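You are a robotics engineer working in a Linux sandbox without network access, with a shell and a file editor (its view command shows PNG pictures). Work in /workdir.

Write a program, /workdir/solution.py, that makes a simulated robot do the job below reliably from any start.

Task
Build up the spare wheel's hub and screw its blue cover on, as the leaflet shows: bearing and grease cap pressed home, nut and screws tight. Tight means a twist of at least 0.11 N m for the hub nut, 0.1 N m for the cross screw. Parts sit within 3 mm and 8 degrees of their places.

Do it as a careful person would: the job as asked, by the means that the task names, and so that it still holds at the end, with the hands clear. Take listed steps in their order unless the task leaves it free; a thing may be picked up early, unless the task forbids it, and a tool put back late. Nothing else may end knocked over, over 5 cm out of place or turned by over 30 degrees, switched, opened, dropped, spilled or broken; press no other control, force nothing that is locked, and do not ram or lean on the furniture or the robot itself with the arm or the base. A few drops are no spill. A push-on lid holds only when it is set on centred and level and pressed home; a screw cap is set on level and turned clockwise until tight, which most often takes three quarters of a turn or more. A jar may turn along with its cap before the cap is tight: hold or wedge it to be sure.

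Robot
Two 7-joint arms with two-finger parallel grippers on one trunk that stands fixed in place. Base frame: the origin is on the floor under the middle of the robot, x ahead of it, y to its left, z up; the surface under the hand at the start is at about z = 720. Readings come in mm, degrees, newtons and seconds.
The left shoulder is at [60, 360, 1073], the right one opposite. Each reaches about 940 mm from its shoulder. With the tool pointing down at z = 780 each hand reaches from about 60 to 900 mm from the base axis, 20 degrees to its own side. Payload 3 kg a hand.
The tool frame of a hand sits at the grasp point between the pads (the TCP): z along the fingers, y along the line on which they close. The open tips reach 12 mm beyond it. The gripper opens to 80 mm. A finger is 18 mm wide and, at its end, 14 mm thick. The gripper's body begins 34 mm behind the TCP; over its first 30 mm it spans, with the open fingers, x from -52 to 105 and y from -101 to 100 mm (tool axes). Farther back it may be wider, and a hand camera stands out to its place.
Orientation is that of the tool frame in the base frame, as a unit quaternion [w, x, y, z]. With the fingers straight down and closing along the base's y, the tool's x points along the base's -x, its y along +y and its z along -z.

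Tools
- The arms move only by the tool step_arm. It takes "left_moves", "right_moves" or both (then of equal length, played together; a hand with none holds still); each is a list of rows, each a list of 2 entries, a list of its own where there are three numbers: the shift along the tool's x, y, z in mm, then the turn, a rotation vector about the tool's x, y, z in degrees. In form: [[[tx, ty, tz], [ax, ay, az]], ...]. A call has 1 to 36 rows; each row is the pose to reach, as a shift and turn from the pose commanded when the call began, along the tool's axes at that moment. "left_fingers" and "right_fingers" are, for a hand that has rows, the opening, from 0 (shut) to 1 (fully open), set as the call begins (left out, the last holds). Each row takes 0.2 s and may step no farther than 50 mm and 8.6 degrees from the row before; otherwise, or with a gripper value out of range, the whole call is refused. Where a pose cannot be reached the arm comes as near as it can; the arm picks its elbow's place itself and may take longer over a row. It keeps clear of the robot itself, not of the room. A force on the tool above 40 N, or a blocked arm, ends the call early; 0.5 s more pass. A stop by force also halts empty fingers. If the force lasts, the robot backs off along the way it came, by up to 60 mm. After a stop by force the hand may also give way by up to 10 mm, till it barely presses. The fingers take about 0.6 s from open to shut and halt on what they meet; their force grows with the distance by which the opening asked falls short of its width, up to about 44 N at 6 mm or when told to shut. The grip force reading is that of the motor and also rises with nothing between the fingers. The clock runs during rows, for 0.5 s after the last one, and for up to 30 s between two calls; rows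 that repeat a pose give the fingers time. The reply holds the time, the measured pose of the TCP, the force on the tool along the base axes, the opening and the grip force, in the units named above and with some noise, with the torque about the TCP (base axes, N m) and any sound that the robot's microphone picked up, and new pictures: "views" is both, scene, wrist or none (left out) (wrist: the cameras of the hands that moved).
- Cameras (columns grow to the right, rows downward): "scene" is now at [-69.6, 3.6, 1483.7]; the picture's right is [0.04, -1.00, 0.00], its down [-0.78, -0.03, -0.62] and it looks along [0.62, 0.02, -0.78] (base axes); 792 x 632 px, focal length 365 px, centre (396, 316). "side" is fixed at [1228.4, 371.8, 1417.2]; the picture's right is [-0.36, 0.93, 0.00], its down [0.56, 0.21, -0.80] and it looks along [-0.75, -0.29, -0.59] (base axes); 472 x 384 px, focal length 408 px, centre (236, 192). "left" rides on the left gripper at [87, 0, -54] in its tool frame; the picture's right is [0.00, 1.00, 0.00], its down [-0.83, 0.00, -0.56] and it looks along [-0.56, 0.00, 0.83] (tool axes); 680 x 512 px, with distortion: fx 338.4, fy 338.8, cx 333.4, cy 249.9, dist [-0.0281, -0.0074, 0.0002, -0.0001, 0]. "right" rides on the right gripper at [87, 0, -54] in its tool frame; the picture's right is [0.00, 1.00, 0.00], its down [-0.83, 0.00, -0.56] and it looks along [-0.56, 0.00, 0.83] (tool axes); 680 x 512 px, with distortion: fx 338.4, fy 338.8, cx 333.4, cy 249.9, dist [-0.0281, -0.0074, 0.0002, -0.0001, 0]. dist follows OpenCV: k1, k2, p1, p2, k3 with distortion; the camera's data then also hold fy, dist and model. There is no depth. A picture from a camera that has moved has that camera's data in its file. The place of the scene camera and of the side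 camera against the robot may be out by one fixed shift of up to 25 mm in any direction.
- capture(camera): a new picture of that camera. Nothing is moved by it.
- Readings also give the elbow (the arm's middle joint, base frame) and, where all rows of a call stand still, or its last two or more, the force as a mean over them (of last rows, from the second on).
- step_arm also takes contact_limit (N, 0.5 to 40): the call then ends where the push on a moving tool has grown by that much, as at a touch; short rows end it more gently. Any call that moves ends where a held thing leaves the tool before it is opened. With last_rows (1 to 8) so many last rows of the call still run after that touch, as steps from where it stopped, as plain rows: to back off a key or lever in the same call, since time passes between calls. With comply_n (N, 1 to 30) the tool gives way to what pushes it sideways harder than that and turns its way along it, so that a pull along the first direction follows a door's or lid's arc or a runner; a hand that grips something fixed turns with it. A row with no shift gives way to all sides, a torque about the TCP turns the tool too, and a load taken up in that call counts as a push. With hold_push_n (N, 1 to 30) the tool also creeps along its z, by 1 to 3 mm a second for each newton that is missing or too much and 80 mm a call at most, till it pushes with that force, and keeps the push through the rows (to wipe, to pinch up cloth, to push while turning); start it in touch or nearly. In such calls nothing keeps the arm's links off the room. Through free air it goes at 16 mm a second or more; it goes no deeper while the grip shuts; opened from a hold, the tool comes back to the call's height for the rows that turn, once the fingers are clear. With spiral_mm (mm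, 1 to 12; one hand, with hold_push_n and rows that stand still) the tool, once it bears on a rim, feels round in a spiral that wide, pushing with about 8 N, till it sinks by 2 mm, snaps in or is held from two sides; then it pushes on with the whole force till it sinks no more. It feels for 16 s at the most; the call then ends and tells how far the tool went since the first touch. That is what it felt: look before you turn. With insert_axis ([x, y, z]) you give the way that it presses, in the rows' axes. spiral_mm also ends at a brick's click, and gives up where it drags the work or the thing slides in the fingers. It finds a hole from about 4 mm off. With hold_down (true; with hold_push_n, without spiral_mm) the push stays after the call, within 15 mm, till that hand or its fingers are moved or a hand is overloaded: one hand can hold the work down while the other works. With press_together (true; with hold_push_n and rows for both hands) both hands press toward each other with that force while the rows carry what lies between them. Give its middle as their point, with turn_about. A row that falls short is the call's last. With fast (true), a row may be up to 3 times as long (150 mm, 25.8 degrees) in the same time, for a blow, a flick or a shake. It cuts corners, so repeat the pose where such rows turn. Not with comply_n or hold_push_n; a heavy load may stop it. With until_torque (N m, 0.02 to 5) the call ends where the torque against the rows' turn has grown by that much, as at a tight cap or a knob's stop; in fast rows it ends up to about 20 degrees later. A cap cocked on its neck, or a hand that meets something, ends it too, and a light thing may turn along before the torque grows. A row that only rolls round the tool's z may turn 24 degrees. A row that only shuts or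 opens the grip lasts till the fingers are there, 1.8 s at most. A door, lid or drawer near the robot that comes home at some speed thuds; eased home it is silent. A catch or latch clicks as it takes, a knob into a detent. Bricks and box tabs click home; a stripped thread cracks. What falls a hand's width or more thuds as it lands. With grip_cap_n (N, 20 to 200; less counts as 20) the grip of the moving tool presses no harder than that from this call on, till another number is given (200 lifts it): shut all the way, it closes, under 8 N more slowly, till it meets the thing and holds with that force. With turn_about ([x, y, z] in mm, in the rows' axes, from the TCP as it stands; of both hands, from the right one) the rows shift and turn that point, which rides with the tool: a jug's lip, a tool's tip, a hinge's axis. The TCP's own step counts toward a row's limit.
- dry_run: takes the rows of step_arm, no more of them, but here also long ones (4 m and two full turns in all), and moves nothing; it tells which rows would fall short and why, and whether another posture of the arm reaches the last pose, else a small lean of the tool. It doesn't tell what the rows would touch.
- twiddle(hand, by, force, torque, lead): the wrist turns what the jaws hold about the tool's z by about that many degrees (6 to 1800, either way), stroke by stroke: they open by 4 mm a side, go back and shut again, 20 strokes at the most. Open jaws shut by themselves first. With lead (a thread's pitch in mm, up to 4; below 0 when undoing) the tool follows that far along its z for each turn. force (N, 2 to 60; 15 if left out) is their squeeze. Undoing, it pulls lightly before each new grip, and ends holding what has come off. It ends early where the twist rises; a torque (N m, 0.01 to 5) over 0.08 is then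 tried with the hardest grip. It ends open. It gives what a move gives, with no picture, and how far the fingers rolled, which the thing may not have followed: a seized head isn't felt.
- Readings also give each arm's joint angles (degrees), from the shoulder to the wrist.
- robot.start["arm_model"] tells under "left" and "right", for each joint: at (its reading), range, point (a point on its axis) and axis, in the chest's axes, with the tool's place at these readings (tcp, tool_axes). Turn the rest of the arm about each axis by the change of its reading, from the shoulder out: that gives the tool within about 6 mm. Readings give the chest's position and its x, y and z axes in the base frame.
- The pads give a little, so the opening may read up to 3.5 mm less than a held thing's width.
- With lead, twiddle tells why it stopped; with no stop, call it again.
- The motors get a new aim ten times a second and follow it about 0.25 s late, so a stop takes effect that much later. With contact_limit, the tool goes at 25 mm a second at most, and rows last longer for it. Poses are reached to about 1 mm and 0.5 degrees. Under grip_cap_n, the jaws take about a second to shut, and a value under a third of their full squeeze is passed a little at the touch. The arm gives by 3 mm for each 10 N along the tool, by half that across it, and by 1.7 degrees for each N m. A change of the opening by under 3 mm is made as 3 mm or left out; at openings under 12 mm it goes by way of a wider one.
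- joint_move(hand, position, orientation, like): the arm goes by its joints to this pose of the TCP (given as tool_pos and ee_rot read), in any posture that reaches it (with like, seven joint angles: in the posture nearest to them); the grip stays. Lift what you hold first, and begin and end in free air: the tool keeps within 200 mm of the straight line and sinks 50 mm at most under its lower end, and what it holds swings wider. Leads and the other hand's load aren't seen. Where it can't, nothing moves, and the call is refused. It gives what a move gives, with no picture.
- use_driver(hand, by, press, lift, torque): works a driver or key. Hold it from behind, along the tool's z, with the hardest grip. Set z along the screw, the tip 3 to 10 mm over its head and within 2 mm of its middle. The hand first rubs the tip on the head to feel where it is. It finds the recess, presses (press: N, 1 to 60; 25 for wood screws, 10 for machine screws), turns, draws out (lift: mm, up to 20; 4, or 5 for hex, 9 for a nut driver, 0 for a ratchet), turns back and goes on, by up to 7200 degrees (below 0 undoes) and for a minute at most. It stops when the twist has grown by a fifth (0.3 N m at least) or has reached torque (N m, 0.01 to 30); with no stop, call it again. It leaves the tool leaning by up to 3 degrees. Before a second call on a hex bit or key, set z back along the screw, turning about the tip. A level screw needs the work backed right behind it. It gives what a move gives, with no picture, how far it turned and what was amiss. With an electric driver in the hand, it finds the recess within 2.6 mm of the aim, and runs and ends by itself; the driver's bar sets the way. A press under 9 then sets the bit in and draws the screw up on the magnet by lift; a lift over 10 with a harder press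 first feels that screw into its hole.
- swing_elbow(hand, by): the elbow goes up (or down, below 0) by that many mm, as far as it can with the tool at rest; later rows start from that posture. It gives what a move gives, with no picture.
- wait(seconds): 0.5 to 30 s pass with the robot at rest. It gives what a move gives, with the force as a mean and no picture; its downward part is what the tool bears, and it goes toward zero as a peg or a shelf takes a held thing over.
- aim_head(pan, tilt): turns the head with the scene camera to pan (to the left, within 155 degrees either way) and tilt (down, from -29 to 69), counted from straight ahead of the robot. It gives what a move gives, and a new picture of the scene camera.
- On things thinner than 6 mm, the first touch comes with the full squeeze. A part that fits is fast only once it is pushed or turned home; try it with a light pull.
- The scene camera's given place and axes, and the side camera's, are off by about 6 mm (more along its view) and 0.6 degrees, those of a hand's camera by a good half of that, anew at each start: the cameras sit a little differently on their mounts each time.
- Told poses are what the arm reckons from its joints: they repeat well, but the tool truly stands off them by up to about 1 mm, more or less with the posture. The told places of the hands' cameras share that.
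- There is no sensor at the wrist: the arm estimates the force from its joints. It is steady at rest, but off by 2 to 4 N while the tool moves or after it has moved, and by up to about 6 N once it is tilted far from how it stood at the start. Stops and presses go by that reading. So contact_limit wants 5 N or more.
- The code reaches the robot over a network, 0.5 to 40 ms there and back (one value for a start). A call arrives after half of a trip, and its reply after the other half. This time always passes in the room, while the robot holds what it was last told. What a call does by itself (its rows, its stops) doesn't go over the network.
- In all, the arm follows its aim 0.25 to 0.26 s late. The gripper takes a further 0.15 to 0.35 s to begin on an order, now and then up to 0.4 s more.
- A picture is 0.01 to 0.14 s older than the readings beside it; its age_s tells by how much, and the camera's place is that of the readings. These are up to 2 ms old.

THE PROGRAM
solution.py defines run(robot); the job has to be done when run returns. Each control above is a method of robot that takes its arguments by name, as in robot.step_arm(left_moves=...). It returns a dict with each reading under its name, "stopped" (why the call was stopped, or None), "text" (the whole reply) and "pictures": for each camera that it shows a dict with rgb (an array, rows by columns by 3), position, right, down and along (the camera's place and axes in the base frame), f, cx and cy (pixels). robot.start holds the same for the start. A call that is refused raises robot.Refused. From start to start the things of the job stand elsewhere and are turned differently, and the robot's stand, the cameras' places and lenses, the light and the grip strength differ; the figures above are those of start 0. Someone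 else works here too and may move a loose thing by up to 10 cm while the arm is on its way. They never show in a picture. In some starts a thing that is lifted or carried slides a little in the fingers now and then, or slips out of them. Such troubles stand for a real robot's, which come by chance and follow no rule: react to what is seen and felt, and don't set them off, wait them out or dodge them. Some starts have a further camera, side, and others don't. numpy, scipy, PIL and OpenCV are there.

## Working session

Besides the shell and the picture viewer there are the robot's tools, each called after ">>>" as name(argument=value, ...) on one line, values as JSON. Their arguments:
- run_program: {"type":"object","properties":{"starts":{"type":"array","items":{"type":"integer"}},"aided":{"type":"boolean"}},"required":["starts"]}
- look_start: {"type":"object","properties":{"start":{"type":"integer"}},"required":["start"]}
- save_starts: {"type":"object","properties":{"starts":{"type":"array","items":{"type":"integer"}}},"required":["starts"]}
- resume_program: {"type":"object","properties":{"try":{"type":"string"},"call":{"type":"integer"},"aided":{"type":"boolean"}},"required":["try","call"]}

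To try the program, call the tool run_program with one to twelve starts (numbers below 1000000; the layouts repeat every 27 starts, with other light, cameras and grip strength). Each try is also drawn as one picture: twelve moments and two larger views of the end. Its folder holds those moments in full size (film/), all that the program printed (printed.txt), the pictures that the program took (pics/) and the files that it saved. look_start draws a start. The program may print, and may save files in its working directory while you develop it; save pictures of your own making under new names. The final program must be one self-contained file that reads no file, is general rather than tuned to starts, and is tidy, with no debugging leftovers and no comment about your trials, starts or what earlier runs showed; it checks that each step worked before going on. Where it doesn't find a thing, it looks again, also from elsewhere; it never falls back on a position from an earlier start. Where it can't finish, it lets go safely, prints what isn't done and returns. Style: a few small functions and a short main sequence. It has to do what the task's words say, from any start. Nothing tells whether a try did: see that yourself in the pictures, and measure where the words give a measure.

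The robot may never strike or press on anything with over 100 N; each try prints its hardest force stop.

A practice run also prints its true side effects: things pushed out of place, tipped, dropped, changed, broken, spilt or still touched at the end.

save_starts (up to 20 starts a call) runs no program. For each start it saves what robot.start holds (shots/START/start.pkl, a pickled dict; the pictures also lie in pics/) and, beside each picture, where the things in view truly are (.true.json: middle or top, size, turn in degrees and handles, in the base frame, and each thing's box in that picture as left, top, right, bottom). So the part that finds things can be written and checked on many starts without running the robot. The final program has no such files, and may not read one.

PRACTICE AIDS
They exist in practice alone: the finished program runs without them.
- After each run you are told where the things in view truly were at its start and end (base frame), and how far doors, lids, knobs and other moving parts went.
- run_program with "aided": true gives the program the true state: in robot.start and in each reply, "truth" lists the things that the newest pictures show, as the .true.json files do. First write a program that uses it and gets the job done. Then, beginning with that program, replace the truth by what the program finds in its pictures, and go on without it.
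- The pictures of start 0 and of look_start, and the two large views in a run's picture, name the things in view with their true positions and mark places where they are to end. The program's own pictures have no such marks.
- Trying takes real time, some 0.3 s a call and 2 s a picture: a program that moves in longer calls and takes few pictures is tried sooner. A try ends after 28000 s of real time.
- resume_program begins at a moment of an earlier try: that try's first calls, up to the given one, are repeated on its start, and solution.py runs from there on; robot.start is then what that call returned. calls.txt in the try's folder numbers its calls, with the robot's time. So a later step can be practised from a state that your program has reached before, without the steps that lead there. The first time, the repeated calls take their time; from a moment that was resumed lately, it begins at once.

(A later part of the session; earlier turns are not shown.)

```bash
cd /workdir; cat src/g_find.py src/h_grasp.py src/i_stock.py
```

```text
# ---------------------------------------------------------------- finding the parts

def ramp(value, low, high):
    return np.clip((value - low) / (high - low), 0, 1)


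def tints(rgb):
    """How red and how yellow a colour is."""
    r, g, b = np.moveaxis(rgb, -1, 0)
    return np.stack([(r - g) / (r + g + 3), (g - b) / (g + b + 3)], -1)


def wood_tint(site, views):
    board = site.at(0, 0, 0) + grid(np.arange(-70, 225, 6), np.arange(235, 455, 6), (BOARD,)) @ site.axes.T
    seen = [sample(view.picture['rgb'], view.project(board[view.shows(board) > .99])) for view in views]
    return np.median(tints(np.concatenate(seen).astype(float)), 0)


def backdrop(image, masks, size):
    """The mean of an image round each pixel, taken within the mask that the pixel belongs to."""
    return sum(mask * blurred(image * mask, size) / (blurred(mask, size) + 1e-4) for mask in masks)


def colour_map(rgb, colour, wood, masks, size):
    """From 0 to 1: how well each pixel matches a part's colour. masks: the board, and what is beside it."""
    red, yellow = np.moveaxis(tints(rgb) - wood, -1, 0).astype(np.float32)
    if colour == 'red':
        return ramp(red, .06, .2) * ramp(yellow, .08, 0)
    if colour == 'orange':
        return ramp(red, .1, .2) * ramp(yellow, .05, .15)
    if colour == 'gold':
        return ramp(red, .17, .1) * ramp(yellow, .08, .22)
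    warmth, light = np.clip(red + yellow, -.3, .03), np.log(rgb[..., 2] + 3)
    usual = backdrop(warmth, masks, size)
    grey = np.clip((usual - warmth) / np.maximum(usual + .24, .1), -.3, 1)
    light = light - backdrop(light, masks, size)
    if colour == 'black':
        return grey * (.6 + .4 * ramp(light, .1, -.4)) * ramp(light, .8, .4) + .2 * ramp(light, -.1, -.6)
    if colour == 'steel':
        return np.maximum(grey * ramp(light, -.5, 0), ramp(warmth, -.04, -.12) * ramp(light, .1, .6))
    return grey


def prepare(site, view):
    """Splits a picture into the board and the rest, and keeps the board's edge from passing for a part's."""
    rim = [(-300, 100), (-300, BOARD_SIDE - .8), (BOARD_END - .4, BOARD_SIDE - .8), (BOARD_END - .4, 100)]
    px = view.project(np.concatenate([np.linspace(site.at(*rim[i - 1], BOARD), site.at(*rim[i], BOARD), 40)
                                      for i in range(4)]))
    polygon, board = np.c_[px.real, px.imag].clip(-3000, 3000).round().astype(np.int32), np.zeros_like(view.free)
    cv2.fillPoly(board, [polygon], 1)
    view.muted = np.minimum(blurred(np.abs(cv2.Laplacian(board, -1)), 2) * 3, 1)
    return blurred(view.picture['rgb'].astype(np.float32), 1), (board * view.free, (1 - board) * view.free)


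def colour_of(site, view, colour):
    rgb, masks = view.cached('prepared', lambda: prepare(site, view))
    return view.cached(colour, lambda: colour_map(rgb, colour, site.wood, masks, 25))


def worth(view, points):
    """How much a picture tells about points: it should be near, steep and out of the shade."""
    sight, px = view.eye - points, view.project(points)
    light = view.cached('light', lambda: ramp(blurred(view.log[..., 1], 5), 2.4, 4.1) ** 2)
    return sample(view.free, px) * sample(light, px) * (200 / norm(sight)) ** 2 * (sight[..., 2] / norm(sight)) ** 3


def worth_near(view, place):
    return worth(view, place + grid((-7, 7), (-7, 7), (0,))).mean()


def match(site, views, kind, centres, axes, blur):
    """For rows of poses: how well the pictures show such a part there, by its edges and its colour."""
    total = weight = 0
    weights = np.array([worth_near(view, centres.mean(0)) for view in views]) + 1e-4
    for view, w in zip(views, weights / weights.max()):
        colour = colour_of(site, view, kind.colour)
        points, pieces = outline(kind, centres, axes, view.eye)
        px = view.project(points)
        pieces = view.project(points + pieces) - px
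        lengths = np.abs(pieces)
        shown = (sample(view.free, px) * lengths).sum(1) / lengths.sum(1)
        edges = (view.agreement(px, pieces, blur) * lengths).sum(1) / lengths.sum(1)
        inside, beside = (sample(colour, view.project(p)).mean(1) for p in surface(kind, centres, axes, view.eye))
        total += w * (2 * edges if kind is CAP else edges + (inside - beside) * shown ** 2)
        weight += w * shown
    return total / (weight + .1)


def resting(site, kind, places, axes):
    """Centres of parts that stand over these places on the board or the table."""
    points = skin(kind, axes)
    return np.c_[places[:, :2], (site.ground(places[:, None] + points) - points[..., 2]).max(1)]


def tilted(tilt, heading):
    t, h = np.radians(tilt), np.radians(heading)
    return np.stack([np.sin(t) * np.cos(h), np.sin(t) * np.sin(h), np.cos(t)], -1)


def search_pose(site, views, kind, place, tilts, rounds=5, level=None):
    """The best pose near a place with a tilt in this range, by a random search that narrows in."""
    random, count = np.random.default_rng(0), (120 if tilts[1] > tilts[0] else 50) * rounds
    first = count * (6 if kind is DRIVER else 1)
    places = place + random.uniform(-1, 1, (first, 3)) * (.3 * kind.radius + 2 + .2 * rounds)
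    axes = tilted(random.uniform(*tilts, first), random.uniform(0, 360, first))
    for spread, blur in ((2, 2.5), (1.2, 1.5), (.7, 1), (.4, 1), (0, 1))[:rounds]:
        centres = resting(site, kind, places, axes) if level is None else places * [1, 1, 0] + level * Z
        scores = match(site, views, kind, centres, axes, blur)
        best = np.argsort(-scores)[:10].repeat(count // 25)
        part = Part(kind, centres[best[0]], axes[best[0]], scores[best[0]], level, views)
        places = centres[best] + random.normal(0, spread * .7, (len(best), 3))
        axes = unit(axes[best] + random.normal(0, spread / kind.extent, (len(best), 3)))
        axes = tilted(np.clip(angle(axes, Z), *tilts), angle_about(Z, X, axes))
    return part


def locate(site, views, kind, place, rounds=5):
    """The pose that best explains a part near a place. It may stand, lie or lean, which is less likely."""
    views = sorted(views, key=lambda view: -worth_near(view, place))[:3 if rounds > 2 else 2]
    ways = [((0, 0), 0), ((8, 20 if kind is CAP else 60), .08)]
    if kind is SCREW:
        ways = [((80, 80), 0), ((180, 180), .03), ((25, 135), .08)]
    elif kind in (BUSH, SPACER, NUT):
        ways.insert(1, ((90, 90), .05))
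    found = [(search_pose(site, views, kind, place, tilts, rounds), doubt) for tilts, doubt in ways[:rounds]]
    return max(found, key=lambda pair: pair[0].score - pair[1])[0]


def seated(site, views, kind, place):
    """The best match for a part that stands upright on a seat near this place."""
    views = sorted(views, key=lambda view: -worth_near(view, place))[:3]
    return search_pose(site, views, kind, place, (0, 0), level=place[2])


def refine(views, part, spread, reaches=(3, 2, 2)):
    """Fits a part's outline to the pictures' edges. spread: how far it may shift (x, y, z) and lean."""
    def posed(x):
        return part.centre + x[:3], unit(part.axis + np.radians(x[3:]) @ across(part.axis))

    def model(x, view):
        points, pieces = outline(part.kind, *(value[None] for value in posed(x)), view.eye)
        return points[0], unit(pieces[0])
    x, share = fit(views, model, np.zeros(5), [*spread, spread[3]], reaches)
    return Part(part.kind, *posed(x), part.score, part.level), share


def top_view(site, views, height):
    """Places on a grid of 1 mm over the board and the table, and their colours as all pictures show them."""
    xs, ys = np.arange(-190, 400), np.arange(150, site.wall - 2)
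    places = site.at(0, 0, 0) + grid(xs, ys, (0,)).reshape(len(xs), len(ys), 3) @ site.axes.T
    places[..., 2] = site.ground(places) + height
    weights = [worth(view, places)[..., None] ** 2 for view in views]
    rgb = sum(sample(view.picture['rgb'], view.project(places)) * w for view, w in zip(views, weights))
    return places, (rgb / (sum(weights) + 1e-9)).astype(np.float32), sum(weights)[..., 0] > 1e-3


def spots(places, image, usable, size, count):
    """The middles of the clearest blobs of about this radius."""
    blobs = blurred(image * usable, size * .6)
    peaks = np.argwhere((blobs == cv2.dilate(blobs, np.ones((9, 9)))) & (blobs > .05) & usable)
    return [places[i, j] for i, j in sorted(peaks, key=lambda ij: -blobs[tuple(ij)])[:count]]


def candidates(site, views, kind, count, known):
    """Poses that parts of a kind may have, beside those that are known."""
    places, rgb, seen = top_view(site, views, 39 if kind is CAP else 5)
    usable = seen & (site.distance(places * [1, 1, 0] + Z * (BOARD + 8)) > 1.5)
    for part in known:
        usable &= part.distance(places) > 2
    size = max(.9 * kind.radius, 5)
    masks = [(usable & (site.ground(places) == level)).astype(np.float32) for level in (BOARD, TABLE)]
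    image = colour_map(blurred(rgb, .7), kind.colour, site.wood, masks, 2.5 * size)
    found = spots(places, image, usable, size, 2 if kind in (BEARING, SEAL, NUT) else 20)
    rough = sorted((locate(site, views, kind, place, 2) for place in found), key=lambda part: -part.score)
    return [locate(site, views, kind, part.centre) for part in rough[:count + 3] if part.score > .25]


def lying_driver(site, views, place):
    return search_pose(site, views, DRIVER, place, (86.5, 87), level=BOARD + 12.3)


def find_driver(site, views):
    """The screwdriver as it lies, found by its yellow collar, in a list that is empty if it is not seen."""
    places, rgb, seen = top_view(site, views, 15)
    found = []
    for place in spots(places, colour_map(rgb, 'gold', site.wood, (), 0), seen, 12, 3):
        near = sorted(views, key=lambda view: -worth_near(view, place))[:3]
        found.append(lying_driver(site, near, place))
    return [driver for driver in sorted(found, key=lambda part: -part.score)[:1] if driver.score > .7]


def find_parts(site, views, wanted, known=()):
    """The loose parts that these pictures show beside the known ones; wanted says how many of each kind."""
    parts = list(known)
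    for group in ([CAP], [BEARING], [SEAL], [NUT], [WASHER], [SPACER, BUSH, SCREW]):
        views = [view.without(parts) for view in views]
        left = {kind: wanted[kind] for kind in group if wanted.get(kind)}
        found = [part for kind in left for part in candidates(site, views, kind, left[kind], parts)]
        for part in sorted(found, key=lambda part: -part.score):
            apart = all(other.distance(part.skin()).min() > -2.5 and other.distance(part.centre) > 1 for other in parts)
            if part.score > .55 and apart and left[part.kind]:
                parts.append(part)
                left[part.kind] -= 1
    return parts[len(known):]


# ---------------------------------------------------------------- planning a grasp

class Grasp:
    """A tool pose on a part that is this wide between the pads. offset and axis are the part's in the tool's axes."""

    def __init__(self, part, p, R, width):
        self.part, self.p, self.R, self.width = part, p, R, width
        self.opening, self.least = width + 10, .3 * width
        self.offset, self.axis = (part.centre - p) @ R, part.axis @ R

    def before(self, distance):
        return self.p - unit(self.R[:, 2] - Z) * distance

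    def load(self):
        return (self.part.skin() - self.p) @ self.R


def room(site, p, R, opening, parts):
    """For rows of tool poses: the hand's clearance from what is fixed, and from the loose parts."""
    hand = hand_points(p, R, opening)
    fixed = np.minimum(site.distance(hand), site.floor_distance(hand) + 2.2).min(-1)
    near = [part for part in parts if norm(part.centre - p).min() < 160]
    return fixed, np.min([part.distance(hand).min(-1) for part in near] + [fixed + 50], axis=0)


def grasp_poses(site, part, leans, lowest):
    """Tool poses that have the part's widest side between the pads, and the length of that side which they hold."""
    kind, (u, v) = part.kind, across(part.axis)
    level = unit(np.cross(part.axis, Z)) if part.tilt > 5 else site.axes[:, 0]
    level = unit(level - part.axis * (level @ part.axis))
    around, lean, sideways = grid(np.arange(0, 360, 10), leans, (-5, -2.5, 0, 2.5, 5)).T
    y = turn(part.axis, around) @ level
    z = -part.axis * np.cos(np.radians(lean))[:, None] - np.cross(y, part.axis) * np.sin(np.radians(lean))[:, None]
    R = np.stack([np.cross(y, z), y, z], -1)
    keep = (z[:, 2] < -.6) & (np.abs(y[:, 2]) < .3)
    R, sideways, lean = R[keep], sideways[keep], lean[keep]
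    _, a, b = kind.bodies[0]
    a = max(a, b - 22)
    line = part.centre + np.linspace(a, b, 21)[:, None] * part.axis
    p = line[10] - R[:, :, 0] * sideways[:, None] - R[:, :, 2] * (TIP - max((b - a) / 2, 4.5))
    half = kind.radius + 5
    corners = p[:, None] + grid((-9, 9), (-half - 14, -half, half, half + 14), (TIP,)) @ R.swapaxes(1, 2)
    short = 1.2 - site.floor_distance(corners).min(1)
    if part.tilt < 30:
        short = np.maximum(short, lowest - ((corners - part.centre) @ part.axis).min(1) - kind.half)
    p = p - R[:, :, 2] * (np.maximum(short, 0) / -R[:, 2, 2])[:, None]
    on_pad = (line - p[:, None]) @ R
    held = ((np.abs(on_pad[..., 0]) < 7.5) & (on_pad[..., 2] < TIP - 1) & (on_pad[..., 2] > -7)).mean(1)
    return p, R, lean, sideways, held * (b - a) / min(b - a, 8)


def grasps(arm, part, leans, lowest=-9.):
    """Grasps that are free and in reach, the best first. leans: the allowed angles between tool and part."""
    site = arm.site
    others = [other for other in site.parts if other is not part]
    p, R, lean, sideways, hold = grasp_poses(site, part, leans, lowest)
    cost = (angle(R[:, :, 2], -Z) / 30) ** 2 + (R[:, 2, 1] / .12) ** 2 + (sideways / 5) ** 2
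    cost += 6 * (1 - np.minimum(hold, 1)) ** 2 + np.where(hold < .4, np.inf, 0)
    body = p[:, None] + BODY @ R.swapaxes(1, 2)
    cost[(site.local(body)[..., 1].max(1) > site.wall - 2.5) | (site.floor_distance(body).min(1) < 2)] = np.inf
    order = np.argsort(cost)[:min(np.isfinite(cost).sum(), 700)]
    if not len(order):
        return
    p, R, cost, opening = p[order], R[order], cost[order], 2 * part.kind.radius + 10
    for back in (0, 12, 35):
        fixed, loose = room(site, p - unit(R[:, :, 2] - Z) * back, R, opening, others)
        cost += (np.maximum(7 - fixed, 0) / 3) ** 2 + (np.maximum(6 - loose, 0) / 3) ** 2
        cost[(fixed < 2.4) | (loose < .5)] = np.inf
    order = np.argsort(cost)[:np.isfinite(cost).sum()]
    for batch in range(0, min(len(order), 240), 40):
        rated = sorted((cost[i] + .6 * arm.effort(p[i], R[i]), i) for i in order[batch:batch + 40])
        for total, i in rated:
            grasp = Grasp(part, p[i], R[i], opening - 10)
            if np.isfinite(total) and np.isfinite(arm.effort(grasp.before(50), R[i])):
                yield grasp


# ---------------------------------------------------------------- keeping track of the parts

STATIONS = ((-50, 310, 0), (70, 310, 0), (170, 290, -60), (275, 285, -150), (270, 415, -110), (160, 425, -90),
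            (50, 425, -90), (-60, 425, -70))          # where to look on the board, and the hand's yaw for it


def survey(arm, attempt=0):
    """Looks over the board and the table beside it and lists the parts that are still to be fitted."""
    site, views = arm.site, []
    arm.release(80)
    for x, y, yaw in STATIONS:
        target = site.at(x + (0, 35, -35)[attempt % 3], y, BOARD)
        yaws = yaw + (0, -35, 35)[attempt % 3] + np.array([0, -25, 25, -50, 50])
        view = arm.look_at(target, 175 + 40 * (attempt // 3), [facing(a, b) for b in (-28, -15, 0) for a in yaws])
        views += [view] if view else []
    site.wood = wood_tint(site, views)
    seats = [(SCREW, site.at(x, y, BOARD + 11)) for x, y in STANDS] + [(WASHER, site.at(*PEG, BOARD + 11))]
    parts = [seated(site, views, kind, place) for kind, place in seats if site.unfitted[kind]]
    parts = [part for part in parts if part.score > .75] + find_driver(site, views)
    wanted = {kind: max(count - sum(part.kind is kind for part in parts), 0) for kind, count in site.unfitted.items()}
    site.parts = parts + find_parts(site, views, wanted, parts)


def next_part(arm, kind):
    """The part of this kind that is easiest to take."""
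    site = arm.site
    for attempt in range(7):
        parts = [part for part in site.parts if part.kind is kind]
        if parts:
            return min(parts, key=lambda part: part.tilt / 50 - min(part.score, 1) - min(site.distance(part.centre), 40) / 40)
        if attempt < 6:
            survey(arm, site.surveys % 6)
            site.surveys += 1
    raise GiveUp(f'no {kind.name} was found')


def pose_in(site, views, part):
    if part.kind is DRIVER:
        return lying_driver(site, views, part.centre)
    if part.level is None:
        return locate(site, views, part.kind, part.centre)
    return seated(site, views, part.kind, part.centre)


def same_pose(part, other, shift):
    lean = angle(part.axis, other.axis)
    return norm(part.centre - other.centre) < shift and min(lean, 180 - lean if part.kind.two_sided else 180) < 20


def look_again(arm, part):
    """Checks a part from where the hand is. Returns it as it lies now, or None if it is no longer there."""
    site = arm.site
    site.parts.remove(part)
    view = arm.look().without(site.parts)
    found = pose_in(site, [view], part)
    if found.score < .6 * min(part.score, 1.2):
        found = next(iter(find_parts(site, [view], {part.kind: 1}, site.parts)), None)
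    elif same_pose(found, part, 4):
        found = Part(part.kind, .7 * part.centre + .3 * found.centre, part.axis, part.score, part.level, part.views)
    if found:
        site.parts.append(found)
    return found
```

```bash
cd /workdir; cat src/j_fetch.py src/k_hub.py src/l_cover.py src/m_screws.py src/n_driver.py src/y_main.py
```

```text
# ---------------------------------------------------------------- picking parts up

def take(arm, grasp):
    """Picks a part up, after a last look at it."""
    planned, kind = grasp.part, grasp.part.kind
    arm.go(grasp.before(50), grasp.R)
    part = look_again(arm, planned)
    if not part or not same_pose(part, planned, 2):
        raise Retry(f'the {kind.name} lies elsewhere')
    grasp = Grasp(part, grasp.p + (part.centre - planned.centre) * [1, 1, 0], grasp.R, grasp.width)
    near = grasp.before(min(part.centre[2] + part.depth(-Z) + TIP + 5 - grasp.p[2], 40))
    arm.move(near, grasp.R, opening=grasp.opening)
    arm.settle(near, grasp.R)
    arm.site.parts.remove(part)
    if arm.feel(grasp.p, step=4, force=8) and norm(arm.p - grasp.p) > 2:
        raise Retry(f'a finger met something beside the {kind.name}')
    arm.settle(grasp.p, grasp.R)
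    arm.grip(20 if kind.soft else 200)
    if not (.3 if kind.soft else .7) * grasp.width < arm.opening < grasp.width + 2:
        raise Retry(f'the fingers missed the {kind.name}')
    arm.held = Grasp(part, arm.p, arm.R, grasp.width)
    arm.held.offset[1] = 0
    arm.move(grasp.before(45), grasp.R, step=15)


def holds(arm, grasp, centre, tilt=0., yaws=np.arange(-180, 180, 15)):
    """Tool poses that bring a grasped part to a place with its axis at this tilt, the best first."""
    site = arm.site
    lean = angle_about(Y, -Z, grasp.axis)
    R = np.array([facing(yaw, np.sign(lean) * (abs(lean) - tilt)) for yaw in yaws])
    p = centre - R @ grasp.offset
    others = [part for part in site.parts if part is not grasp.part]
    fixed, loose = np.min([room(site, p + up * Z, R, grasp.opening, others) for up in (0, 30)], axis=0)
    free = np.flatnonzero((fixed > 2.4) & (loose > 3))
    costs = [arm.effort(p[i], R[i]) + arm.effort(p[i] + 30 * Z, R[i]) + (angle(R[i, :, 0], arm.R[:, 0]) / 90) ** 2
             + (max(10 - fixed[i], 0) / 5) ** 2 for i in free]
    return [(p[i], R[i]) for cost, i in sorted(zip(costs, free)) if np.isfinite(cost)]


def lower(arm, pose, rise, slack, step=2.):
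    """Lowers the held part till it bears, feeling round for the opening if it lands more than slack too high."""
    p, R = pose
    arm.go(p + (rise + 20) * Z, R)
    arm.move(p + rise * Z, R)
    arm.settle(p + rise * Z, R, .3)
    for _ in range(2):
        arm.feel(arm.p * [1, 1, 0] + (p[2] - 3) * Z, step)
        if arm.p[2] < p[2] + slack:
            return
        arm.hold(3, hold_push_n=6, spiral_mm=4, insert_axis=(-Z @ arm.R).tolist())
    if arm.p[2] > p[2] + slack:
        raise Retry(f'the {arm.held.part.kind.name} did not go in')


def let_go(arm, rise=40.):
    arm.release(arm.held.opening)
    arm.move(arm.p + rise * Z, step=15)


def free_places(site):
    """Places on the board with room all round, the roomiest first."""
    places = site.at(0, 0, 0) + grid(np.arange(30, 200, 10), np.arange(270, 380, 10), (BOARD + 5,)) @ site.axes.T
    near = np.min([site.distance(places)] + [part.distance(places) for part in site.parts], axis=0)
    return places[np.argsort(-np.minimum(near, 55) + .05 * norm(places - site.at(90, 330, BOARD)))[:12:3]]


def set_down(arm):
    """Puts the held part on the board, as upright as the hand can turn it; a screw goes into a stand."""
    site, kind = arm.site, arm.held.part.kind
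    stands = [site.at(x, y, BOARD + 11) for x, y in STANDS] if kind is SCREW else []
    for place in stands:
        for pose in holds(arm, arm.held, place + 2 * Z)[:1] if all(part.distance(place) > 12 for part in site.parts) else ():
            lower(arm, pose, 12, 4, step=1)
            let_go(arm)
            site.parts.append(Part(kind, place, level=place[2]))
            return
    for tilt in range(80 if kind is SCREW else 0, 130, 10):
        for place in free_places(site):
            centre = np.r_[place[:2], BOARD + Part(kind, place, tilted(tilt, 0)).depth() + 1.5]
            for pose in holds(arm, arm.held, centre, tilt)[:1]:
                lower(arm, pose, 8, 20)
                let_go(arm)
                view = arm.look_at(centre, 150, [facing(yaw, -25) for yaw in (0, -45, -90)])
                site.parts += find_parts(site, [view], {kind: 1}, site.parts) if view else []
                return
    raise GiveUp(f'there is no room to put the {kind.name} down')


def fetch(arm, kind, goal, leans=(0,), **options):
    """Takes a part, in several goes if it lies badly. Returns the tool pose that has it upright at the goal."""
    for _ in range(6):
        part = next_part(arm, kind)
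        direct = islice(grasps(arm, part, leans), 10 if part.tilt < 5 else 0)
        grasp = next((g for g in direct if holds(arm, g, goal, **options)), None)
        if grasp:
            take(arm, grasp)
            for pose in holds(arm, arm.held, goal, **options):
                return pose
            raise Retry(f'the {kind.name} is not held well')
        grasp = next((g for most in (20, 50, 70, 150) for g in grasps(arm, part, np.arange(-most, most + 1, 10))), None)
        if grasp:
            take(arm, grasp)
            set_down(arm)
        else:
            push_clear(arm, part)
    raise Retry(f'the {kind.name} could not be brought upright')


def push_clear(arm, part):
    raise GiveUp(f'the {part.kind.name} is out of reach')


# ---------------------------------------------------------------- building up the hub

AXLE_TOP = DISC + 41
NUT_PITCH, NUT_FLATS = 1.5, 18.5
SEATS = {BEARING: DISC + 13, SPACER: DISC + 20, SEAL: DISC + 19, WASHER: DISC + 26.5, NUT: DISC + 42, CAP: DISC + 26}


def onto_axle(arm, kind, **options):
    pose = fetch(arm, kind, arm.site.at(0, 0, SEATS[kind]), **options)
    lower(arm, pose, AXLE_TOP + kind.half + 3 - SEATS[kind], 6)


def slide_on(arm, kind):
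    onto_axle(arm, kind)
    let_go(arm)
    arm.site.unfitted[kind] -= 1


def press_on(arm, kind, opening):
    """Puts a part on the axle and presses it with both fingertips, harder and harder, till it snaps home."""
    if arm.site.unfitted[kind]:
        arm.snapped = False
        slide_on(arm, kind)
    top = arm.site.at(0, 0, SEATS[kind] + kind.half + TIP)
    arm.move(top + 6 * Z, opening=opening)
    arm.feel(top - 6 * Z, step=1)
    st(arm, 'touch')
    for force in (20, 30):
        if not arm.snapped:
            arm.hold(12, hold_push_n=force)
            st(arm, 'press %d' % force)
    if not arm.snapped:
        arm.move(arm.p - 18 * Z, step=2.5)
        st(arm, 'press hard')
    arm.move(top + 40 * Z, step=15)
    if not arm.snapped:
        raise Retry(f'the {kind.name} did not snap home')


def wound_back(arm, p):
    """Hand yaws at a place that leave the wrist room for a long clockwise stroke."""
    yaws = np.arange(-180, 180, 15)
    wrists = [arm.postures(p, facing(yaw))[0][:1, 6] for yaw in yaws]
    return [yaw for yaw, wrist in zip(yaws, wrists) if len(wrist) and 65 < wrist[0] < 100]


def take_anew(arm, place, opening, squeeze):
    """Lets go, winds the wrist back by whole sides of a hexagon and grips again at a place."""
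    arm.release(opening)
    arm.spin(-60 * max((108 - arm.q[6]) // 60, 0))
    arm.move(place, facing(angle_about(Z, Y, arm.R[:, 1])))
    arm.grip(squeeze)


def screw_nut(arm):
    """Runs the nut down. It is tight when it stands still and its corners force the jaws apart."""
    onto_axle(arm, NUT, yaws=wound_back(arm, arm.site.at(0, 0, AXLE_TOP + 10)))
    st(arm, 'nut touch')
    start, turned = arm.p.copy(), arm.spin(240, hold_push_n=3)
    while turned < 3300:
        take_anew(arm, start - min(turned, 1900) / 360 * NUT_PITCH * Z, 32, 20)
        op = arm.opening
        turned += arm.spin(240 if turned < 1850 else 85)
        st(arm, 'stroke %d op %.1f q7 %d' % (turned, op, arm.q[6]))
        if turned > 1900 and arm.opening > NUT_FLATS + 1:
            arm.release(32)
            arm.move(start + 40 * Z)
            arm.site.unfitted[NUT] -= 1
            return
    raise GiveUp('the hub nut does not get tight')


def seat_bush(arm, post):
    lower(arm, fetch(arm, BUSH, arm.site.at(*post, DISC + 38), leans=(-20, -10, 0, 10, 20)), 8, 6, step=1)
    st(arm, 'bush')
    let_go(arm)
    arm.site.unfitted[BUSH] -= 1


# ---------------------------------------------------------------- the cover

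COVER_REST, FLANGE = BOARD + 25.3, DISC + 45     # the top of the cover's flange as it lies, and on the wheel
KNOB = 29.7                                      # the top of its knob above that
SLOT_EDGES = ((35.5, 16.1), (44.3, 15.5), (55.6, 14.3), (64.3, 13.1))


def cover_marks(centre, yaw):
    R = turn(Z, yaw)
    holes = [circle(centre + R @ [*post, 0], 3.4, 12) for post in POSTS]
    return joined(holes + [segment(centre + R @ [x, -15, z], centre + R @ [x, 15, z], 8) for x, z in SLOT_EDGES])


def cover_model(x, view=None):
    """x: the middle of the flange's top, and the way that the slots point."""
    return joined([circle(x[:3] - 1.65 * Z, 131.9, 90), circle(x[:3] + KNOB * Z, 21.2, 24), cover_marks(x[:3], x[3])])


def find_cover(arm, centre, yaws):
    """Looks at the cover from three sides. Returns the middle of its flange and its yaw."""
    for attempt in range(3):
        views = []
        for distance, yaw, pitch in zip((290, 200, 200), yaws, (-30, -15, -10)):
            choices = [facing(yaw + 20 * attempt + change, tip) for tip in (pitch, 0) for change in (0, 25, -25)]
            view = arm.look_at(centre, distance + 30 * attempt, choices)
            if view and not views:
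                shifts = grid(*[np.arange(-130, 131, 2)] * 2, (0,))
                centre = centre + best_shift(view, circle(centre - 1.65 * Z, 131.9, 60), shifts, 1.5)[0]
            views += [view] if view else []
        if len(views) > 1:
            centre = fit(views, lambda x, view: circle(x - 1.65 * Z, 131.9, 90), centre, (3, 3, .5), (8, 5, 3))[0]
            yaw = max(np.arange(-180, 180.), key=lambda a: sum(
                best_shift(view, cover_marks(centre, a), np.zeros((1, 3)), 1.5)[1] for view in views))
            x, share = fit(views, cover_model, np.r_[centre, yaw], (2, 2, 2, 2), (5, 3, 2, 2))
            print('  cover', x, share)
            if share > .6:
                return x[:3], x[3]
    raise GiveUp('the cover was not found')


def carry_cover(arm, centre, yaw, goal, goal_yaw):
    """Takes the cover by its knob and lowers it onto the bushes."""
    start, end = centre + (KNOB + 2) * Z, goal + (KNOB + 2) * Z
    change = (goal_yaw - yaw + 180) % 360 - 180
    hand = min(np.arange(-60, 121, 15), key=lambda a: arm.effort(start, facing(a)) + arm.effort(end, facing(a + change)))
    arm.go(start + 35 * Z, facing(hand))
    arm.move(start + 16 * Z, opening=70)
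    arm.settle(start + 16 * Z, facing(hand))
    if arm.feel(start, step=4, force=8) and arm.p[2] > start[2] + 2:
        raise Retry('a finger met the cover')
    arm.settle(start, facing(hand), .3)
    arm.grip()
    if not 40 < arm.opening < 49:
        raise Retry('the fingers missed the knob')
    end = end + turn(Z, change) @ (arm.p - start)
    arm.held = Grasp(Part(COVER, centre), arm.p, arm.R, 50)
    rise = 5 if norm(end - start) < 10 else 35
    arm.move(np.r_[start[:2], end[2] + rise], step=15)
    arm.move(end + rise * Z, facing(hand + change), step=25)
    arm.move(end + 5 * Z, facing(hand + change), step=10)
    arm.settle(end + 5 * Z, facing(hand + change), .3)
    arm.feel(arm.p - 12 * Z, step=1.5, force=8)
    st(arm, 'cover down')
    let_go(arm)


def fit_cover(arm, other):
    site = arm.site
    park(other)
    goal = site.at(0, 0, FLANGE)
    centre, yaw = find_cover(arm, site.at(15, -365, COVER_REST), (0, 60, -30))
    for _ in range(4):
        carry_cover(arm, centre, yaw, goal, site.yaw)
        centre, yaw = find_cover(arm, site.at(0, 0, FLANGE), (0, 70, 140))
        miss = centre - site.at(0, 0, FLANGE)
        if norm(miss[:2]) + abs(yaw - site.yaw) * 1.8 < 1:
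            for hand in (arm, other):
                hand.site.fitted = [Part(COVER, hand.site.at(0, 0, FLANGE))]
            return park(arm)
    raise GiveUp('the cover does not line up with the posts')


def park(arm):
    arm.go(np.array([420, 360 if arm.side == 'left' else -360, 1080.]), facing())


# ---------------------------------------------------------------- the screws

def start_screw(arm, post):
    """Puts a screw through the cover and runs it down with the fingers till its head bears."""
    hole = arm.site.at(*post, FLANGE)
    lower(arm, fetch(arm, SCREW, hole - 1.5 * Z, yaws=wound_back(arm, hole + 15 * Z)), 16, 4, step=1.5)
    st(arm, 'screw in')
    start, turned = arm.p.copy(), arm.spin(270)
    while turned < 2000:
        take_anew(arm, np.r_[start[:2], max(start[2] - turned / 360, hole[2] + TIP + 1.5)], 14, 200)
        turned += arm.spin(300)
        st(arm, 'stroke %d' % turned)
    arm.release(14)
    arm.move(start + 40 * Z)
    arm.site.unfitted[SCREW] -= 1


# ---------------------------------------------------------------- the screwdriver

MEETING = np.array([560., 40., 1060.])        # where its collar is when one hand holds it for the other
HANDLE, BLADE = 33.5, 5.                      # their widths


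def reach_in(arm, p, R, width):
    """Comes along the tool's z and grips the screwdriver, which the other hand holds."""
    arm.release(width + 25)
    arm.go(p - 70 * R[:, 2], R)
    arm.move(p - 30 * R[:, 2], R)
    arm.settle(p - 30 * R[:, 2], R)
    if not arm.feel(p, step=4, force=8) or norm(arm.p - p) < 3:
        arm.settle(p, R)
        arm.grip()
        st(arm, 'reach in')
        if .6 * width < arm.opening < width + 3:
            return
    draw_back(arm)
    raise Retry(f'the {arm.side} hand missed the screwdriver')


def draw_back(arm):
    arm.release(arm.opening + 25)
    arm.move(arm.p - 70 * arm.R[:, 2], step=20)


def change_grip(left, right, height, R):
    """The right hand holds the screwdriver upright by its blade while the left grips it anew, this far above its collar."""
    grasp, driver, slant = left.held, Part(DRIVER, MEETING), turn(X, 45.) @ frame(-Z, -Y)
    upright = frame(Y, Z) @ frame(grasp.flat, grasp.axis).T
    left.go(MEETING - upright @ grasp.offset, upright)
    reach_in(right, MEETING - 32 * Z, frame(-Z, Y), BLADE)
    draw_back(left)
    left.site.parts.append(driver)
    left.go(MEETING + 60 * Z - 140 * slant[:, 2], slant)
    reach_in(left, MEETING + height * Z, R, HANDLE)
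    left.site.parts.remove(driver)
    left.held = Grasp(driver, left.p, left.R, HANDLE)
    left.held.flat = Y @ left.R
    draw_back(right)
    park(right)


def take_driver(left, right):
    site = left.site
    part = next_part(left, DRIVER)
    others = [other for other in site.parts if other is not part]
    for along, roll in ((50, 0), (50, 15), (35, 0), (35, 15), (0, 0), (0, 15), (0, -15)):
        R = frame(-part.axis, -Z) @ turn(X, roll)
        grasp = Grasp(part, part.centre + along * part.axis + Z, R, HANDLE)
        if min(room(site, grasp.p, R, grasp.opening, others)) > 3 and np.isfinite(left.effort(grasp.before(50), R)):
            print('  driver grasp', along, roll)
            take(left, grasp)
            left.held.flat, left.site.driver_grasp = -Z, grasp
            st(left, 'driver')
            left.go(site.at(30, 300, 980), facing(-90))
            return change_grip(left, right, 67, frame(-X, -Z))
    raise GiveUp('the screwdriver is out of reach')


# ---------------------------------------------------------------- the job

def measure_wheel(left, right):
    pictures = left.robot.start['pictures']
    centre, _ = max((find_wheel(View(pictures[name])) for name in ('scene', 'left', 'right')), key=lambda found: found[1])
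    centre[2] = DISC
    learn_site(right, centre.copy())
    park(right)
    learn_site(left, centre.copy())


def recover(arm):
    """Gets the hand clear and empty after a step went wrong."""
    if not arm.held:
        arm.release(min(arm.opening + 8, 80))
    arm.move(arm.p + 40 * Z, step=15)
    if arm.held:
        set_down(arm)


def persist(step, arm, *details):
    """Does a step, and does it again if it goes wrong."""
    for attempt in range(8):
        try:
            if attempt:
                recover(arm)
            return step(arm, *details)
        except Retry as trouble:
            print(f'{trouble}: trying again')
    raise GiveUp('it went wrong too often')


def steps(left, right):
    return [('measure the wheel', measure_wheel, left, right),
            ('press the bearing in', press_on, left, BEARING, 16),
            ('put the spacer on', slide_on, left, SPACER),
            ('put the dust seal on', slide_on, left, SEAL),
            ('put the washer on', slide_on, left, WASHER),
            ('tighten the hub nut', screw_nut, left),
            ('press the grease cap on', press_on, left, CAP, 20),
            *[(f'seat bush {i + 1}', seat_bush, left, post) for i, post in enumerate(POSTS)],
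            ('fit the cover', fit_cover, right, left),
            *[(f'put screw {i + 1} in', start_screw, left, post) for i, post in enumerate(POSTS)],
            ('take the screwdriver', take_driver, left, right)]
```

```bash
cd /workdir; cat dev/x3.py dev/e12.py dev/off.py dev/mk.sh dev/sub.py dev/f1.sh dev/f1.py; ls runs | tail -30; ls shots | wc -l; df -h . | tail -1
```

```text
import pickle
np.set_printoptions(suppress=True,precision=2,linewidth=200)
STD=('time_s','tool_pos','ee_rot','_force','mean force','_moment','_opening','joint angles','_elbow','chest','head pan','joints allow','stops so far')
def extra(r): return ' ; '.join(l[:90] for l in r['text'].split('\n') if not any(k in l.split(':')[0] for k in STD))
def st(A,tag): print(tag,'t',A.reply['time_s'],A.p.round(1),'F',A.force,'M',A.moment,'op',A.opening,'|',extra(A.reply))
def things(r):
    t=r['truth']; return t if isinstance(t,list) else t['things']
def tell(A,names):
    r=A.robot.capture(camera=A.side)
    T=[t for t in things(r) if t['name'] in names]
    print('   truth',[(t['name'],t['centre'],t['tilt'],t['yaw']) for t in T]); return T
def must(ok):
    if not ok: raise GiveUp('move failed')
def setup(robot,k=7,c=(437.4,214.5)):
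    if 'arm_model' not in robot.start:
        d=pickle.load(open('/workdir/shots/%d/start.pkl'%k,'rb')); robot.start['arm_model']=d['arm_model']
    L=Arm(robot,'left'); R=Arm(robot,'right'); S=L.site=R.site=Site(np.r_[c[:2],DISC]); return L,R,S
KINDS={'ball bearing':BEARING,'spacer':SPACER,'dust seal':SEAL,'axle washer':WASHER,'hub nut':NUT,'grease cap':CAP,'rubber bush':BUSH,'cross screw':SCREW,'cross screwdriver':DRIVER,'blue cover':COVER}
def chatty(robot):
    jm=robot.joint_move
    def wrapped(**k):
        try: return jm(**k)
        except robot.Refused as e: print('REFUSED',str(e)[:200],np.round(k['position']),np.round(k['like'])); raise
    robot.joint_move=wrapped

LOG=[]; TAG=['']
def record():
    def look(self):
        r=self.robot.capture(camera=self.side); pic=r['pictures'][self.side]
        LOG.append(dict(tag=TAG[0],side=self.side,pic={**pic,'rgb':cv2.imencode('.png',pic['rgb'])[1]},opening=self.opening,p=self.p,R=self.R,q=self.q,mount=self.mount,truth=things(r) if 'truth' in r else None,n=len(LOG)))
        return View(pic,self.mount,self.opening)
    Arm.look=look
def dump(**k): pickle.dump(dict(log=LOG,**k),open('data.pkl','wb'))

import builtins
OUT=[]
def print(*a,show=False):
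    with open('log.txt','a') as f: builtins.print(*a,file=f)
    if show: builtins.print(*a)
NCALL=[0]
def counted(robot):
    for name in ('step_arm','capture','joint_move','use_driver','wait','aim_head','twiddle','dry_run','swing_elbow'):
        def wrap(fn):
            def g(**k): NCALL[0]+=1; return fn(**k)
            return g
        setattr(robot,name,wrap(getattr(robot,name)))
def plain(o):
    if isinstance(o,Kind): return ('KIND',o.name)
    if isinstance(o,(Part,Grasp,Site)): return ('OBJ',type(o).__name__,{k:plain(v) for k,v in o.__dict__.items() if k!='views'})
    if isinstance(o,list): return [plain(v) for v in o]
    if isinstance(o,dict): return ('DICT',[(plain(k),plain(v)) for k,v in o.items()])
    return o
def rich(o):
    if isinstance(o,list): return [rich(v) for v in o]
    if isinstance(o,tuple) and o and isinstance(o[0],str):
        if o[0]=='KIND': return [k for k in globals().values() if isinstance(k,Kind) and k.name==o[1]][0]
        if o[0]=='DICT': return {rich(k):rich(v) for k,v in o[1]}
        x=Site(np.zeros(3)) if o[1]=='Site' else object.__new__(globals()[o[1]]); x.__dict__.update({k:rich(v) for k,v in o[2].items()})
        if o[1]=='Part': x.views=[]
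        return x
    return o
def checkpoint(name,L,R,**more):
    L.hold()
    pickle.dump(dict(model={k:L.robot.start[k] for k in ('arm_model','chest position','chest axes')},arms=[dict(mount=A.mount,site=plain(A.site),held=plain(A.held)) for A in (L,R)],**more),open('ck_%s.pkl'%name,'wb')); print('CHECKPOINT',name,'call',NCALL[0])
def restore(robot,path):
    d=pickle.load(open('/workdir/runs/'+path,'rb')); robot.start.update(d['model']); A=[Arm(robot,'left'),Arm(robot,'right')]
    for a,s in zip(A,d['arms']): a.mount,a.site,a.held=s['mount'],rich(s['site']),rich(s['held'])
    return *A,d
def nearest_truth(part,T):
    T=[t for t in T if KINDS.get(t['name']) is part.kind]
    return min(T,key=lambda t:norm(part.centre-t['centre'])) if T else None
def seen(A,kind,tag='placed'):
    TAG[0]=tag; A.look(); T=LOG[-1]['truth']; TAG[0]='other'
    return T and [(A.site.local(np.array(t['centre'])).round(1).tolist(),t['tilt'],t['yaw']) for t in T if KINDS.get(t['name']) is kind and t['centre'][2]>775]
def trace():
    global look_again,survey
    la,sv=look_again,survey
    def look_again(arm,part):
        TAG[0]='again'; f=la(arm,part); T=LOG[-1]['truth']; t=T and nearest_truth(part,T)
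        print('  again',part.kind.name,'t',arm.reply['time_s'],'%.2f->%.2f'%(part.score,f.score if f else 0),'tilt %d->%d'%(part.tilt,f.tilt if f else -1),*(['err',part.centre-t['centre'],f and f.centre-t['centre'],t['tilt']] if t else [])); TAG[0]='other'; return f
    def survey(arm,attempt=0):
        TAG[0]='parts'; n=len(LOG); sv(arm,attempt); TAG[0]='other'; print('  survey',len(LOG)-n,'t',arm.reply['time_s'],' '.join('%s(%d,%d|%d|%.2f)'%(p.kind.name.split()[-1],*arm.site.local(p.centre)[:2],p.tilt,p.score) for p in arm.site.parts))
FROM=None; UNTIL=99
def run(robot):
    record(); chatty(robot); counted(robot); trace()
    if FROM: L,R,d=restore(robot,FROM); first=d['step']
    else: L,R,first=Arm(robot,'left'),Arm(robot,'right'),0
    try:
        for i,(name,*step) in list(enumerate(steps(L,R)))[first:UNTIL]:
            TAG[0]='wheel' if i==0 else 'other'
            persist(*step)
            kind=[k for k in step if isinstance(k,Kind)] or {screw_nut:[NUT],seat_bush:[BUSH],start_screw:[SCREW]}.get(step[0])
            print('DONE',name,'t',L.reply['time_s'],seen(L,kind[0]) if kind else '')
            checkpoint(str(i+1),L,R,step=i+1)
    except GiveUp as e: print('GIVEUP',name,e,show=True)
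    finally: dump(left=(L.site.origin,L.site.yaw,L.mount))
import pickle,time,glob,sys
for f in sorted(glob.glob('/workdir/src/[a-y]*.py')): exec(compile(open(f).read(),f,'exec'))
np.set_printoptions(suppress=True,precision=1,linewidth=200)
class Fake:
    def __init__(s,k): s.start=pickle.load(open(f'/workdir/shots/{k}/start.pkl','rb'))
def arms(k,c):
    r=Fake(k); L=Arm(r,'left'); R=Arm(r,'right'); S=L.site=R.site=Site(np.r_[c[:2],DISC]); return L,R,S

def load(path):
    d=pickle.load(open(path,'rb'))
    for l in d['log']: l['pic']['rgb']=cv2.imdecode(l['pic']['rgb'],1)
    return d
def views(d,tag,side='left',mount=None): return [View(l['pic'],l['mount'] if mount is None else mount,l['opening']) for l in d['log'] if l['tag']==tag and l['side']==side]
def truths(d):
    out=[]
    for l in d['log']:
        for t in l['truth'] or []:
            if not any(o['name']==t['name'] and norm(np.subtract(o['centre'],t['centre']))<6 for o in out): out.append(t)
    return out
def draw(v,P,s=2,col=(0,255,0),im=None):
    if im is None: im=cv2.resize(v.picture['rgb'][:,:,::-1],None,fx=s,fy=s,interpolation=cv2.INTER_CUBIC)
    for p in (P if np.iscomplexobj(P) else v.project(P)).ravel(): cv2.circle(im,(int(round((p.real+.5)*s-.5)),int(round((p.imag+.5)*s-.5))),0 if s<4 else 1,col,-1)
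    return im
sys.path.insert(0,'/workdir/dev')
from mont import mont
#!/bin/bash
# mk.sh extra files... : src modules + extras -> solution.py
cd /workdir; cat $(ls src/[a-y]*.py) "$@" > solution.py; python -m py_compile solution.py && wc -l solution.py
def sub(f,*pairs):
    f=f if '/' in f else '/workdir/src/'+f
    s=open(f).read()
    for a,b in zip(pairs[::2],pairs[1::2]):
        assert a in s,(f,a)
        s=s.replace(a,b)
    open(f,'w').write(s)
def cut(f,a,b,new):
    "replace from a up to (not including) b; b None = to the end"
    f=f if '/' in f else '/workdir/src/'+f
    s=open(f).read(); i=s.index(a); j=len(s) if b is None else s.index(b,i+1)
    open(f,'w').write(s[:i]+new+s[j:])
export OMP_NUM_THREADS=1 OPENBLAS_NUM_THREADS=1; (python dev/f1.py 0 22 1 14 17 18 19 > /tmp/a.txt &  python dev/f1.py 20 21 23 3 4 6 8 >/tmp/b.txt; wait); cat /tmp/a.txt /tmp/b.txt
exec(open('/workdir/dev/off.py').read())
KINDS={'ball bearing':BEARING,'spacer':SPACER,'dust seal':SEAL,'hub nut':NUT,'grease cap':CAP,'rubber bush':BUSH,'cross screw':SCREW}
paths=sorted(glob.glob('runs/03[56]_start*/data.pkl'))
if len(sys.argv)>1: paths=[p for p in paths if p.split('start')[1].split('/')[0] in sys.argv[1:]]
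for path in paths:
    d=load(path); W=views(d,'wheel'); x=np.r_[np.zeros(6),d['left'][0]+DISC*Z,0]; x,_=fit(W,wheel_model,x,[3,3,4,.4,.4,.4,5,5,1.5,.05],(12,8,5,3,2,2)); d['left']=(x[6:9]-DISC*Z,); V=views(d,'parts',mount=x[:6]); T=[t for t in truths(d) if t['name'] in KINDS]; site=Site(d['left'][0]+DISC*Z)
    T=[t for t in T if not (t['name']=='cross screw' and t['tilt']<3)]
    off=(site.origin-[t for t in truths(d) if t['name']=='spare wheel'][0]['centre'])*[1,1,0]
    t0=time.time(); site.wood=wood_tint(site,V)
    known=[Part(WASHER,site.at(*PEG,743))]+[Part(SCREW,t['centre']) for t in truths(d) if t['name']=='cross screw' and t['tilt']<3]
    kinds={k:k.count for k in KINDS.values()}; kinds[SCREW]=sum(t['name']=='cross screw' for t in T)
    P=find_parts(site,V,kinds,known); out=[]
    for t in T:
        c=[p for p in P if p.kind is KINDS[t['name']] and norm(p.centre-t['centre'])<8]
        n=t['name'].split()[-1][:4]; tt=t['tilt'] if n=='scre' else min(t['tilt'],180-t['tilt'])
        if not c: out.append('MISS:%s%s/%d'%(n,site.local(np.array(t['centre'])).round(),t['tilt'])); continue
        p=c[0]; P.remove(p); e=p.centre-t['centre']-off
        out.append('%s %.2f'%(n,p.score)+(' !%s %d/%d'%(e,p.tilt,tt) if norm(e)>1.7 or abs(p.tilt-tt)>8 else ''))
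    print(path[9:16],'%.0fs'%(time.time()-t0),' | '.join(out),*['FALSE:%s%s%.2f'%(p.kind.name,site.local(p.centre).round(),p.score) for p in P])
028_start7
029_start7
030_start7
031_start7
032_start7
033_start7
034_start7
035_start0
035_start22
036_start1
036_start14
036_start17
036_start18
036_start19
036_start20
036_start21
036_start23
036_start3
036_start4
036_start6
036_start8
037_start7
038_start10
038_start7
039_start10
039_start11
039_start15
039_start25
039_start26
039_start7
30
/dev/vda        252G  2.2G   79G   3% /
```

```bash
cd /workdir; grep -h CHECKPOINT runs/039_start7/log.txt | tr '\n' ';'; echo; grep -h CHECKPOINT runs/039_start25/log.txt | tail -1; grep -v 'stroke\|CHECKP' runs/039_start7/log.txt | tail -32 | cut -c1-220; ls runs/039_start7; head -5 runs/039_start7/calls.txt; cat runs/039_start11/printed.txt | head -20
```

```text
CHECKPOINT 1 call 18;CHECKPOINT 2 call 70;CHECKPOINT 3 call 95;CHECKPOINT 4 call 118;CHECKPOINT 5 call 139;CHECKPOINT 6 call 212;CHECKPOINT 7 call 265;CHECKPOINT 8 call 285;CHECKPOINT 9 call 301;CHECKPOINT 10 call 324;CHECKPOINT 11 call 348;
CHECKPOINT 11 call 379
REFUSED it found no way there; nothing moved [454. 217. 967.] [  83.   33.  -31.   95.   11.   50. -134.]
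REFUSED it found no way there; nothing moved [449. 202. 967.] [ 59.  31.  -2.  91. -10.  62. -72.]
REFUSED it found no way there; nothing moved [449. 202. 967.] [ 48.  31.  12.  90. -18.  63. -68.]
REFUSED it found no way there; nothing moved [449. 202. 967.] [ 77.  33. -23.  91.   3.  61. -80.]
REFUSED it found no way there; nothing moved [449. 202. 967.] [ 85.  35. -35.  90.  11.  62. -84.]
  cover [435.68 213.39 825.58   0.57] 0.4774331434327759
REFUSED it found no way there; nothing moved [440. 198. 998.] [ 59.  32.   0.  82. -12.  75. -47.]
REFUSED it found no way there; nothing moved [440. 198. 998.] [ 70.  33. -15.  83.  -4.  75. -52.]
REFUSED it found no way there; nothing moved [440. 198. 998.] [ 39.  35.  26.  82. -26.  79. -40.]
REFUSED it found no way there; nothing moved [440. 198. 998.] [ 32.  37.  36.  81. -32.  81. -36.]
REFUSED it found no way there; nothing moved [446. 202. 998.] [ 60.  29.  -1.  88. -15.  67. -70.]
REFUSED it found no way there; nothing moved [446. 202. 998.] [ 72.  30. -16.  88.  -7.  66. -74.]
REFUSED it found no way there; nothing moved [446. 202. 998.] [ 39.  32.  25.  87. -29.  71. -62.]
REFUSED it found no way there; nothing moved [446. 202. 998.] [ 88.  35. -37.  88.   6.  66. -82.]
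REFUSED it found no way there; nothing moved [433. 197. 998.] [ 57.  34.   2.  78.  -8.  81. -24.]
REFUSED it found no way there; nothing moved [433. 197. 998.] [ 68.  35. -13.  78.   0.  81. -29.]
REFUSED it found no way there; nothing moved [433. 197. 998.] [ 78.  37. -27.  78.   8.  81. -34.]
REFUSED it found no way there; nothing moved [433. 197. 998.] [ 32.  40.  37.  77. -27.  85. -14.]
REFUSED it found no way there; nothing moved [465. 213. 996.] [  55.   28.    2.   92.  -11.   55. -118.]
REFUSED it found no way there; nothing moved [465. 213. 996.] [  47.   28.   11.   92.  -16.   56. -114.]
REFUSED it found no way there; nothing moved [465. 213. 996.] [  77.   30.  -24.   92.    4.   54. -126.]
REFUSED it found no way there; nothing moved [465. 213. 996.] [  29.   32.   34.   91.  -30.   59. -107.]
REFUSED it found no way there; nothing moved [462. 226. 996.] [  56.   28.    0.   93.   -7.   51. -144.]
REFUSED it found no way there; nothing moved [462. 226. 996.] [  67.   28.  -12.   93.    1.   51. -149.]
REFUSED it found no way there; nothing moved [462. 226. 996.] [  38.   30.   22.   92.  -20.   53. -137.]
REFUSED it found no way there; nothing moved [462. 226. 996.] [  83.   32.  -31.   93.   14.   52. -156.]
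REFUSED it found no way there; nothing moved [462. 200. 996.] [ 58.  28.  -2.  91. -10.  60. -94.]
REFUSED it found no way there; nothing moved [462. 200. 996.] [ 46.  28.  12.  91. -18.  61. -89.]
REFUSED it found no way there; nothing moved [462. 200. 996.] [  77.   30.  -25.   91.    3.   59. -101.]
REFUSED it found no way there; nothing moved [462. 200. 996.] [  86.   33.  -36.   91.   10.   60. -106.]
  cover [436.77 215.05 826.49   0.27] 0.45933191756310965
GIVEUP fit the cover the cover was not found
calls.txt
ck_1.pkl
ck_10.pkl
ck_11.pkl
ck_2.pkl
ck_3.pkl
ck_4.pkl
ck_5.pkl
ck_6.pkl
ck_7.pkl
ck_8.pkl
ck_9.pkl
data.pkl
film
film.png
log.txt
pics
printed.txt
solution.py
1 2.6 s joint_move
2 2.7 s capture
3 4.6 s joint_move
4 4.6 s capture
5 7.5 s joint_move
GIVEUP put the spacer on the spacer is out of reach
```

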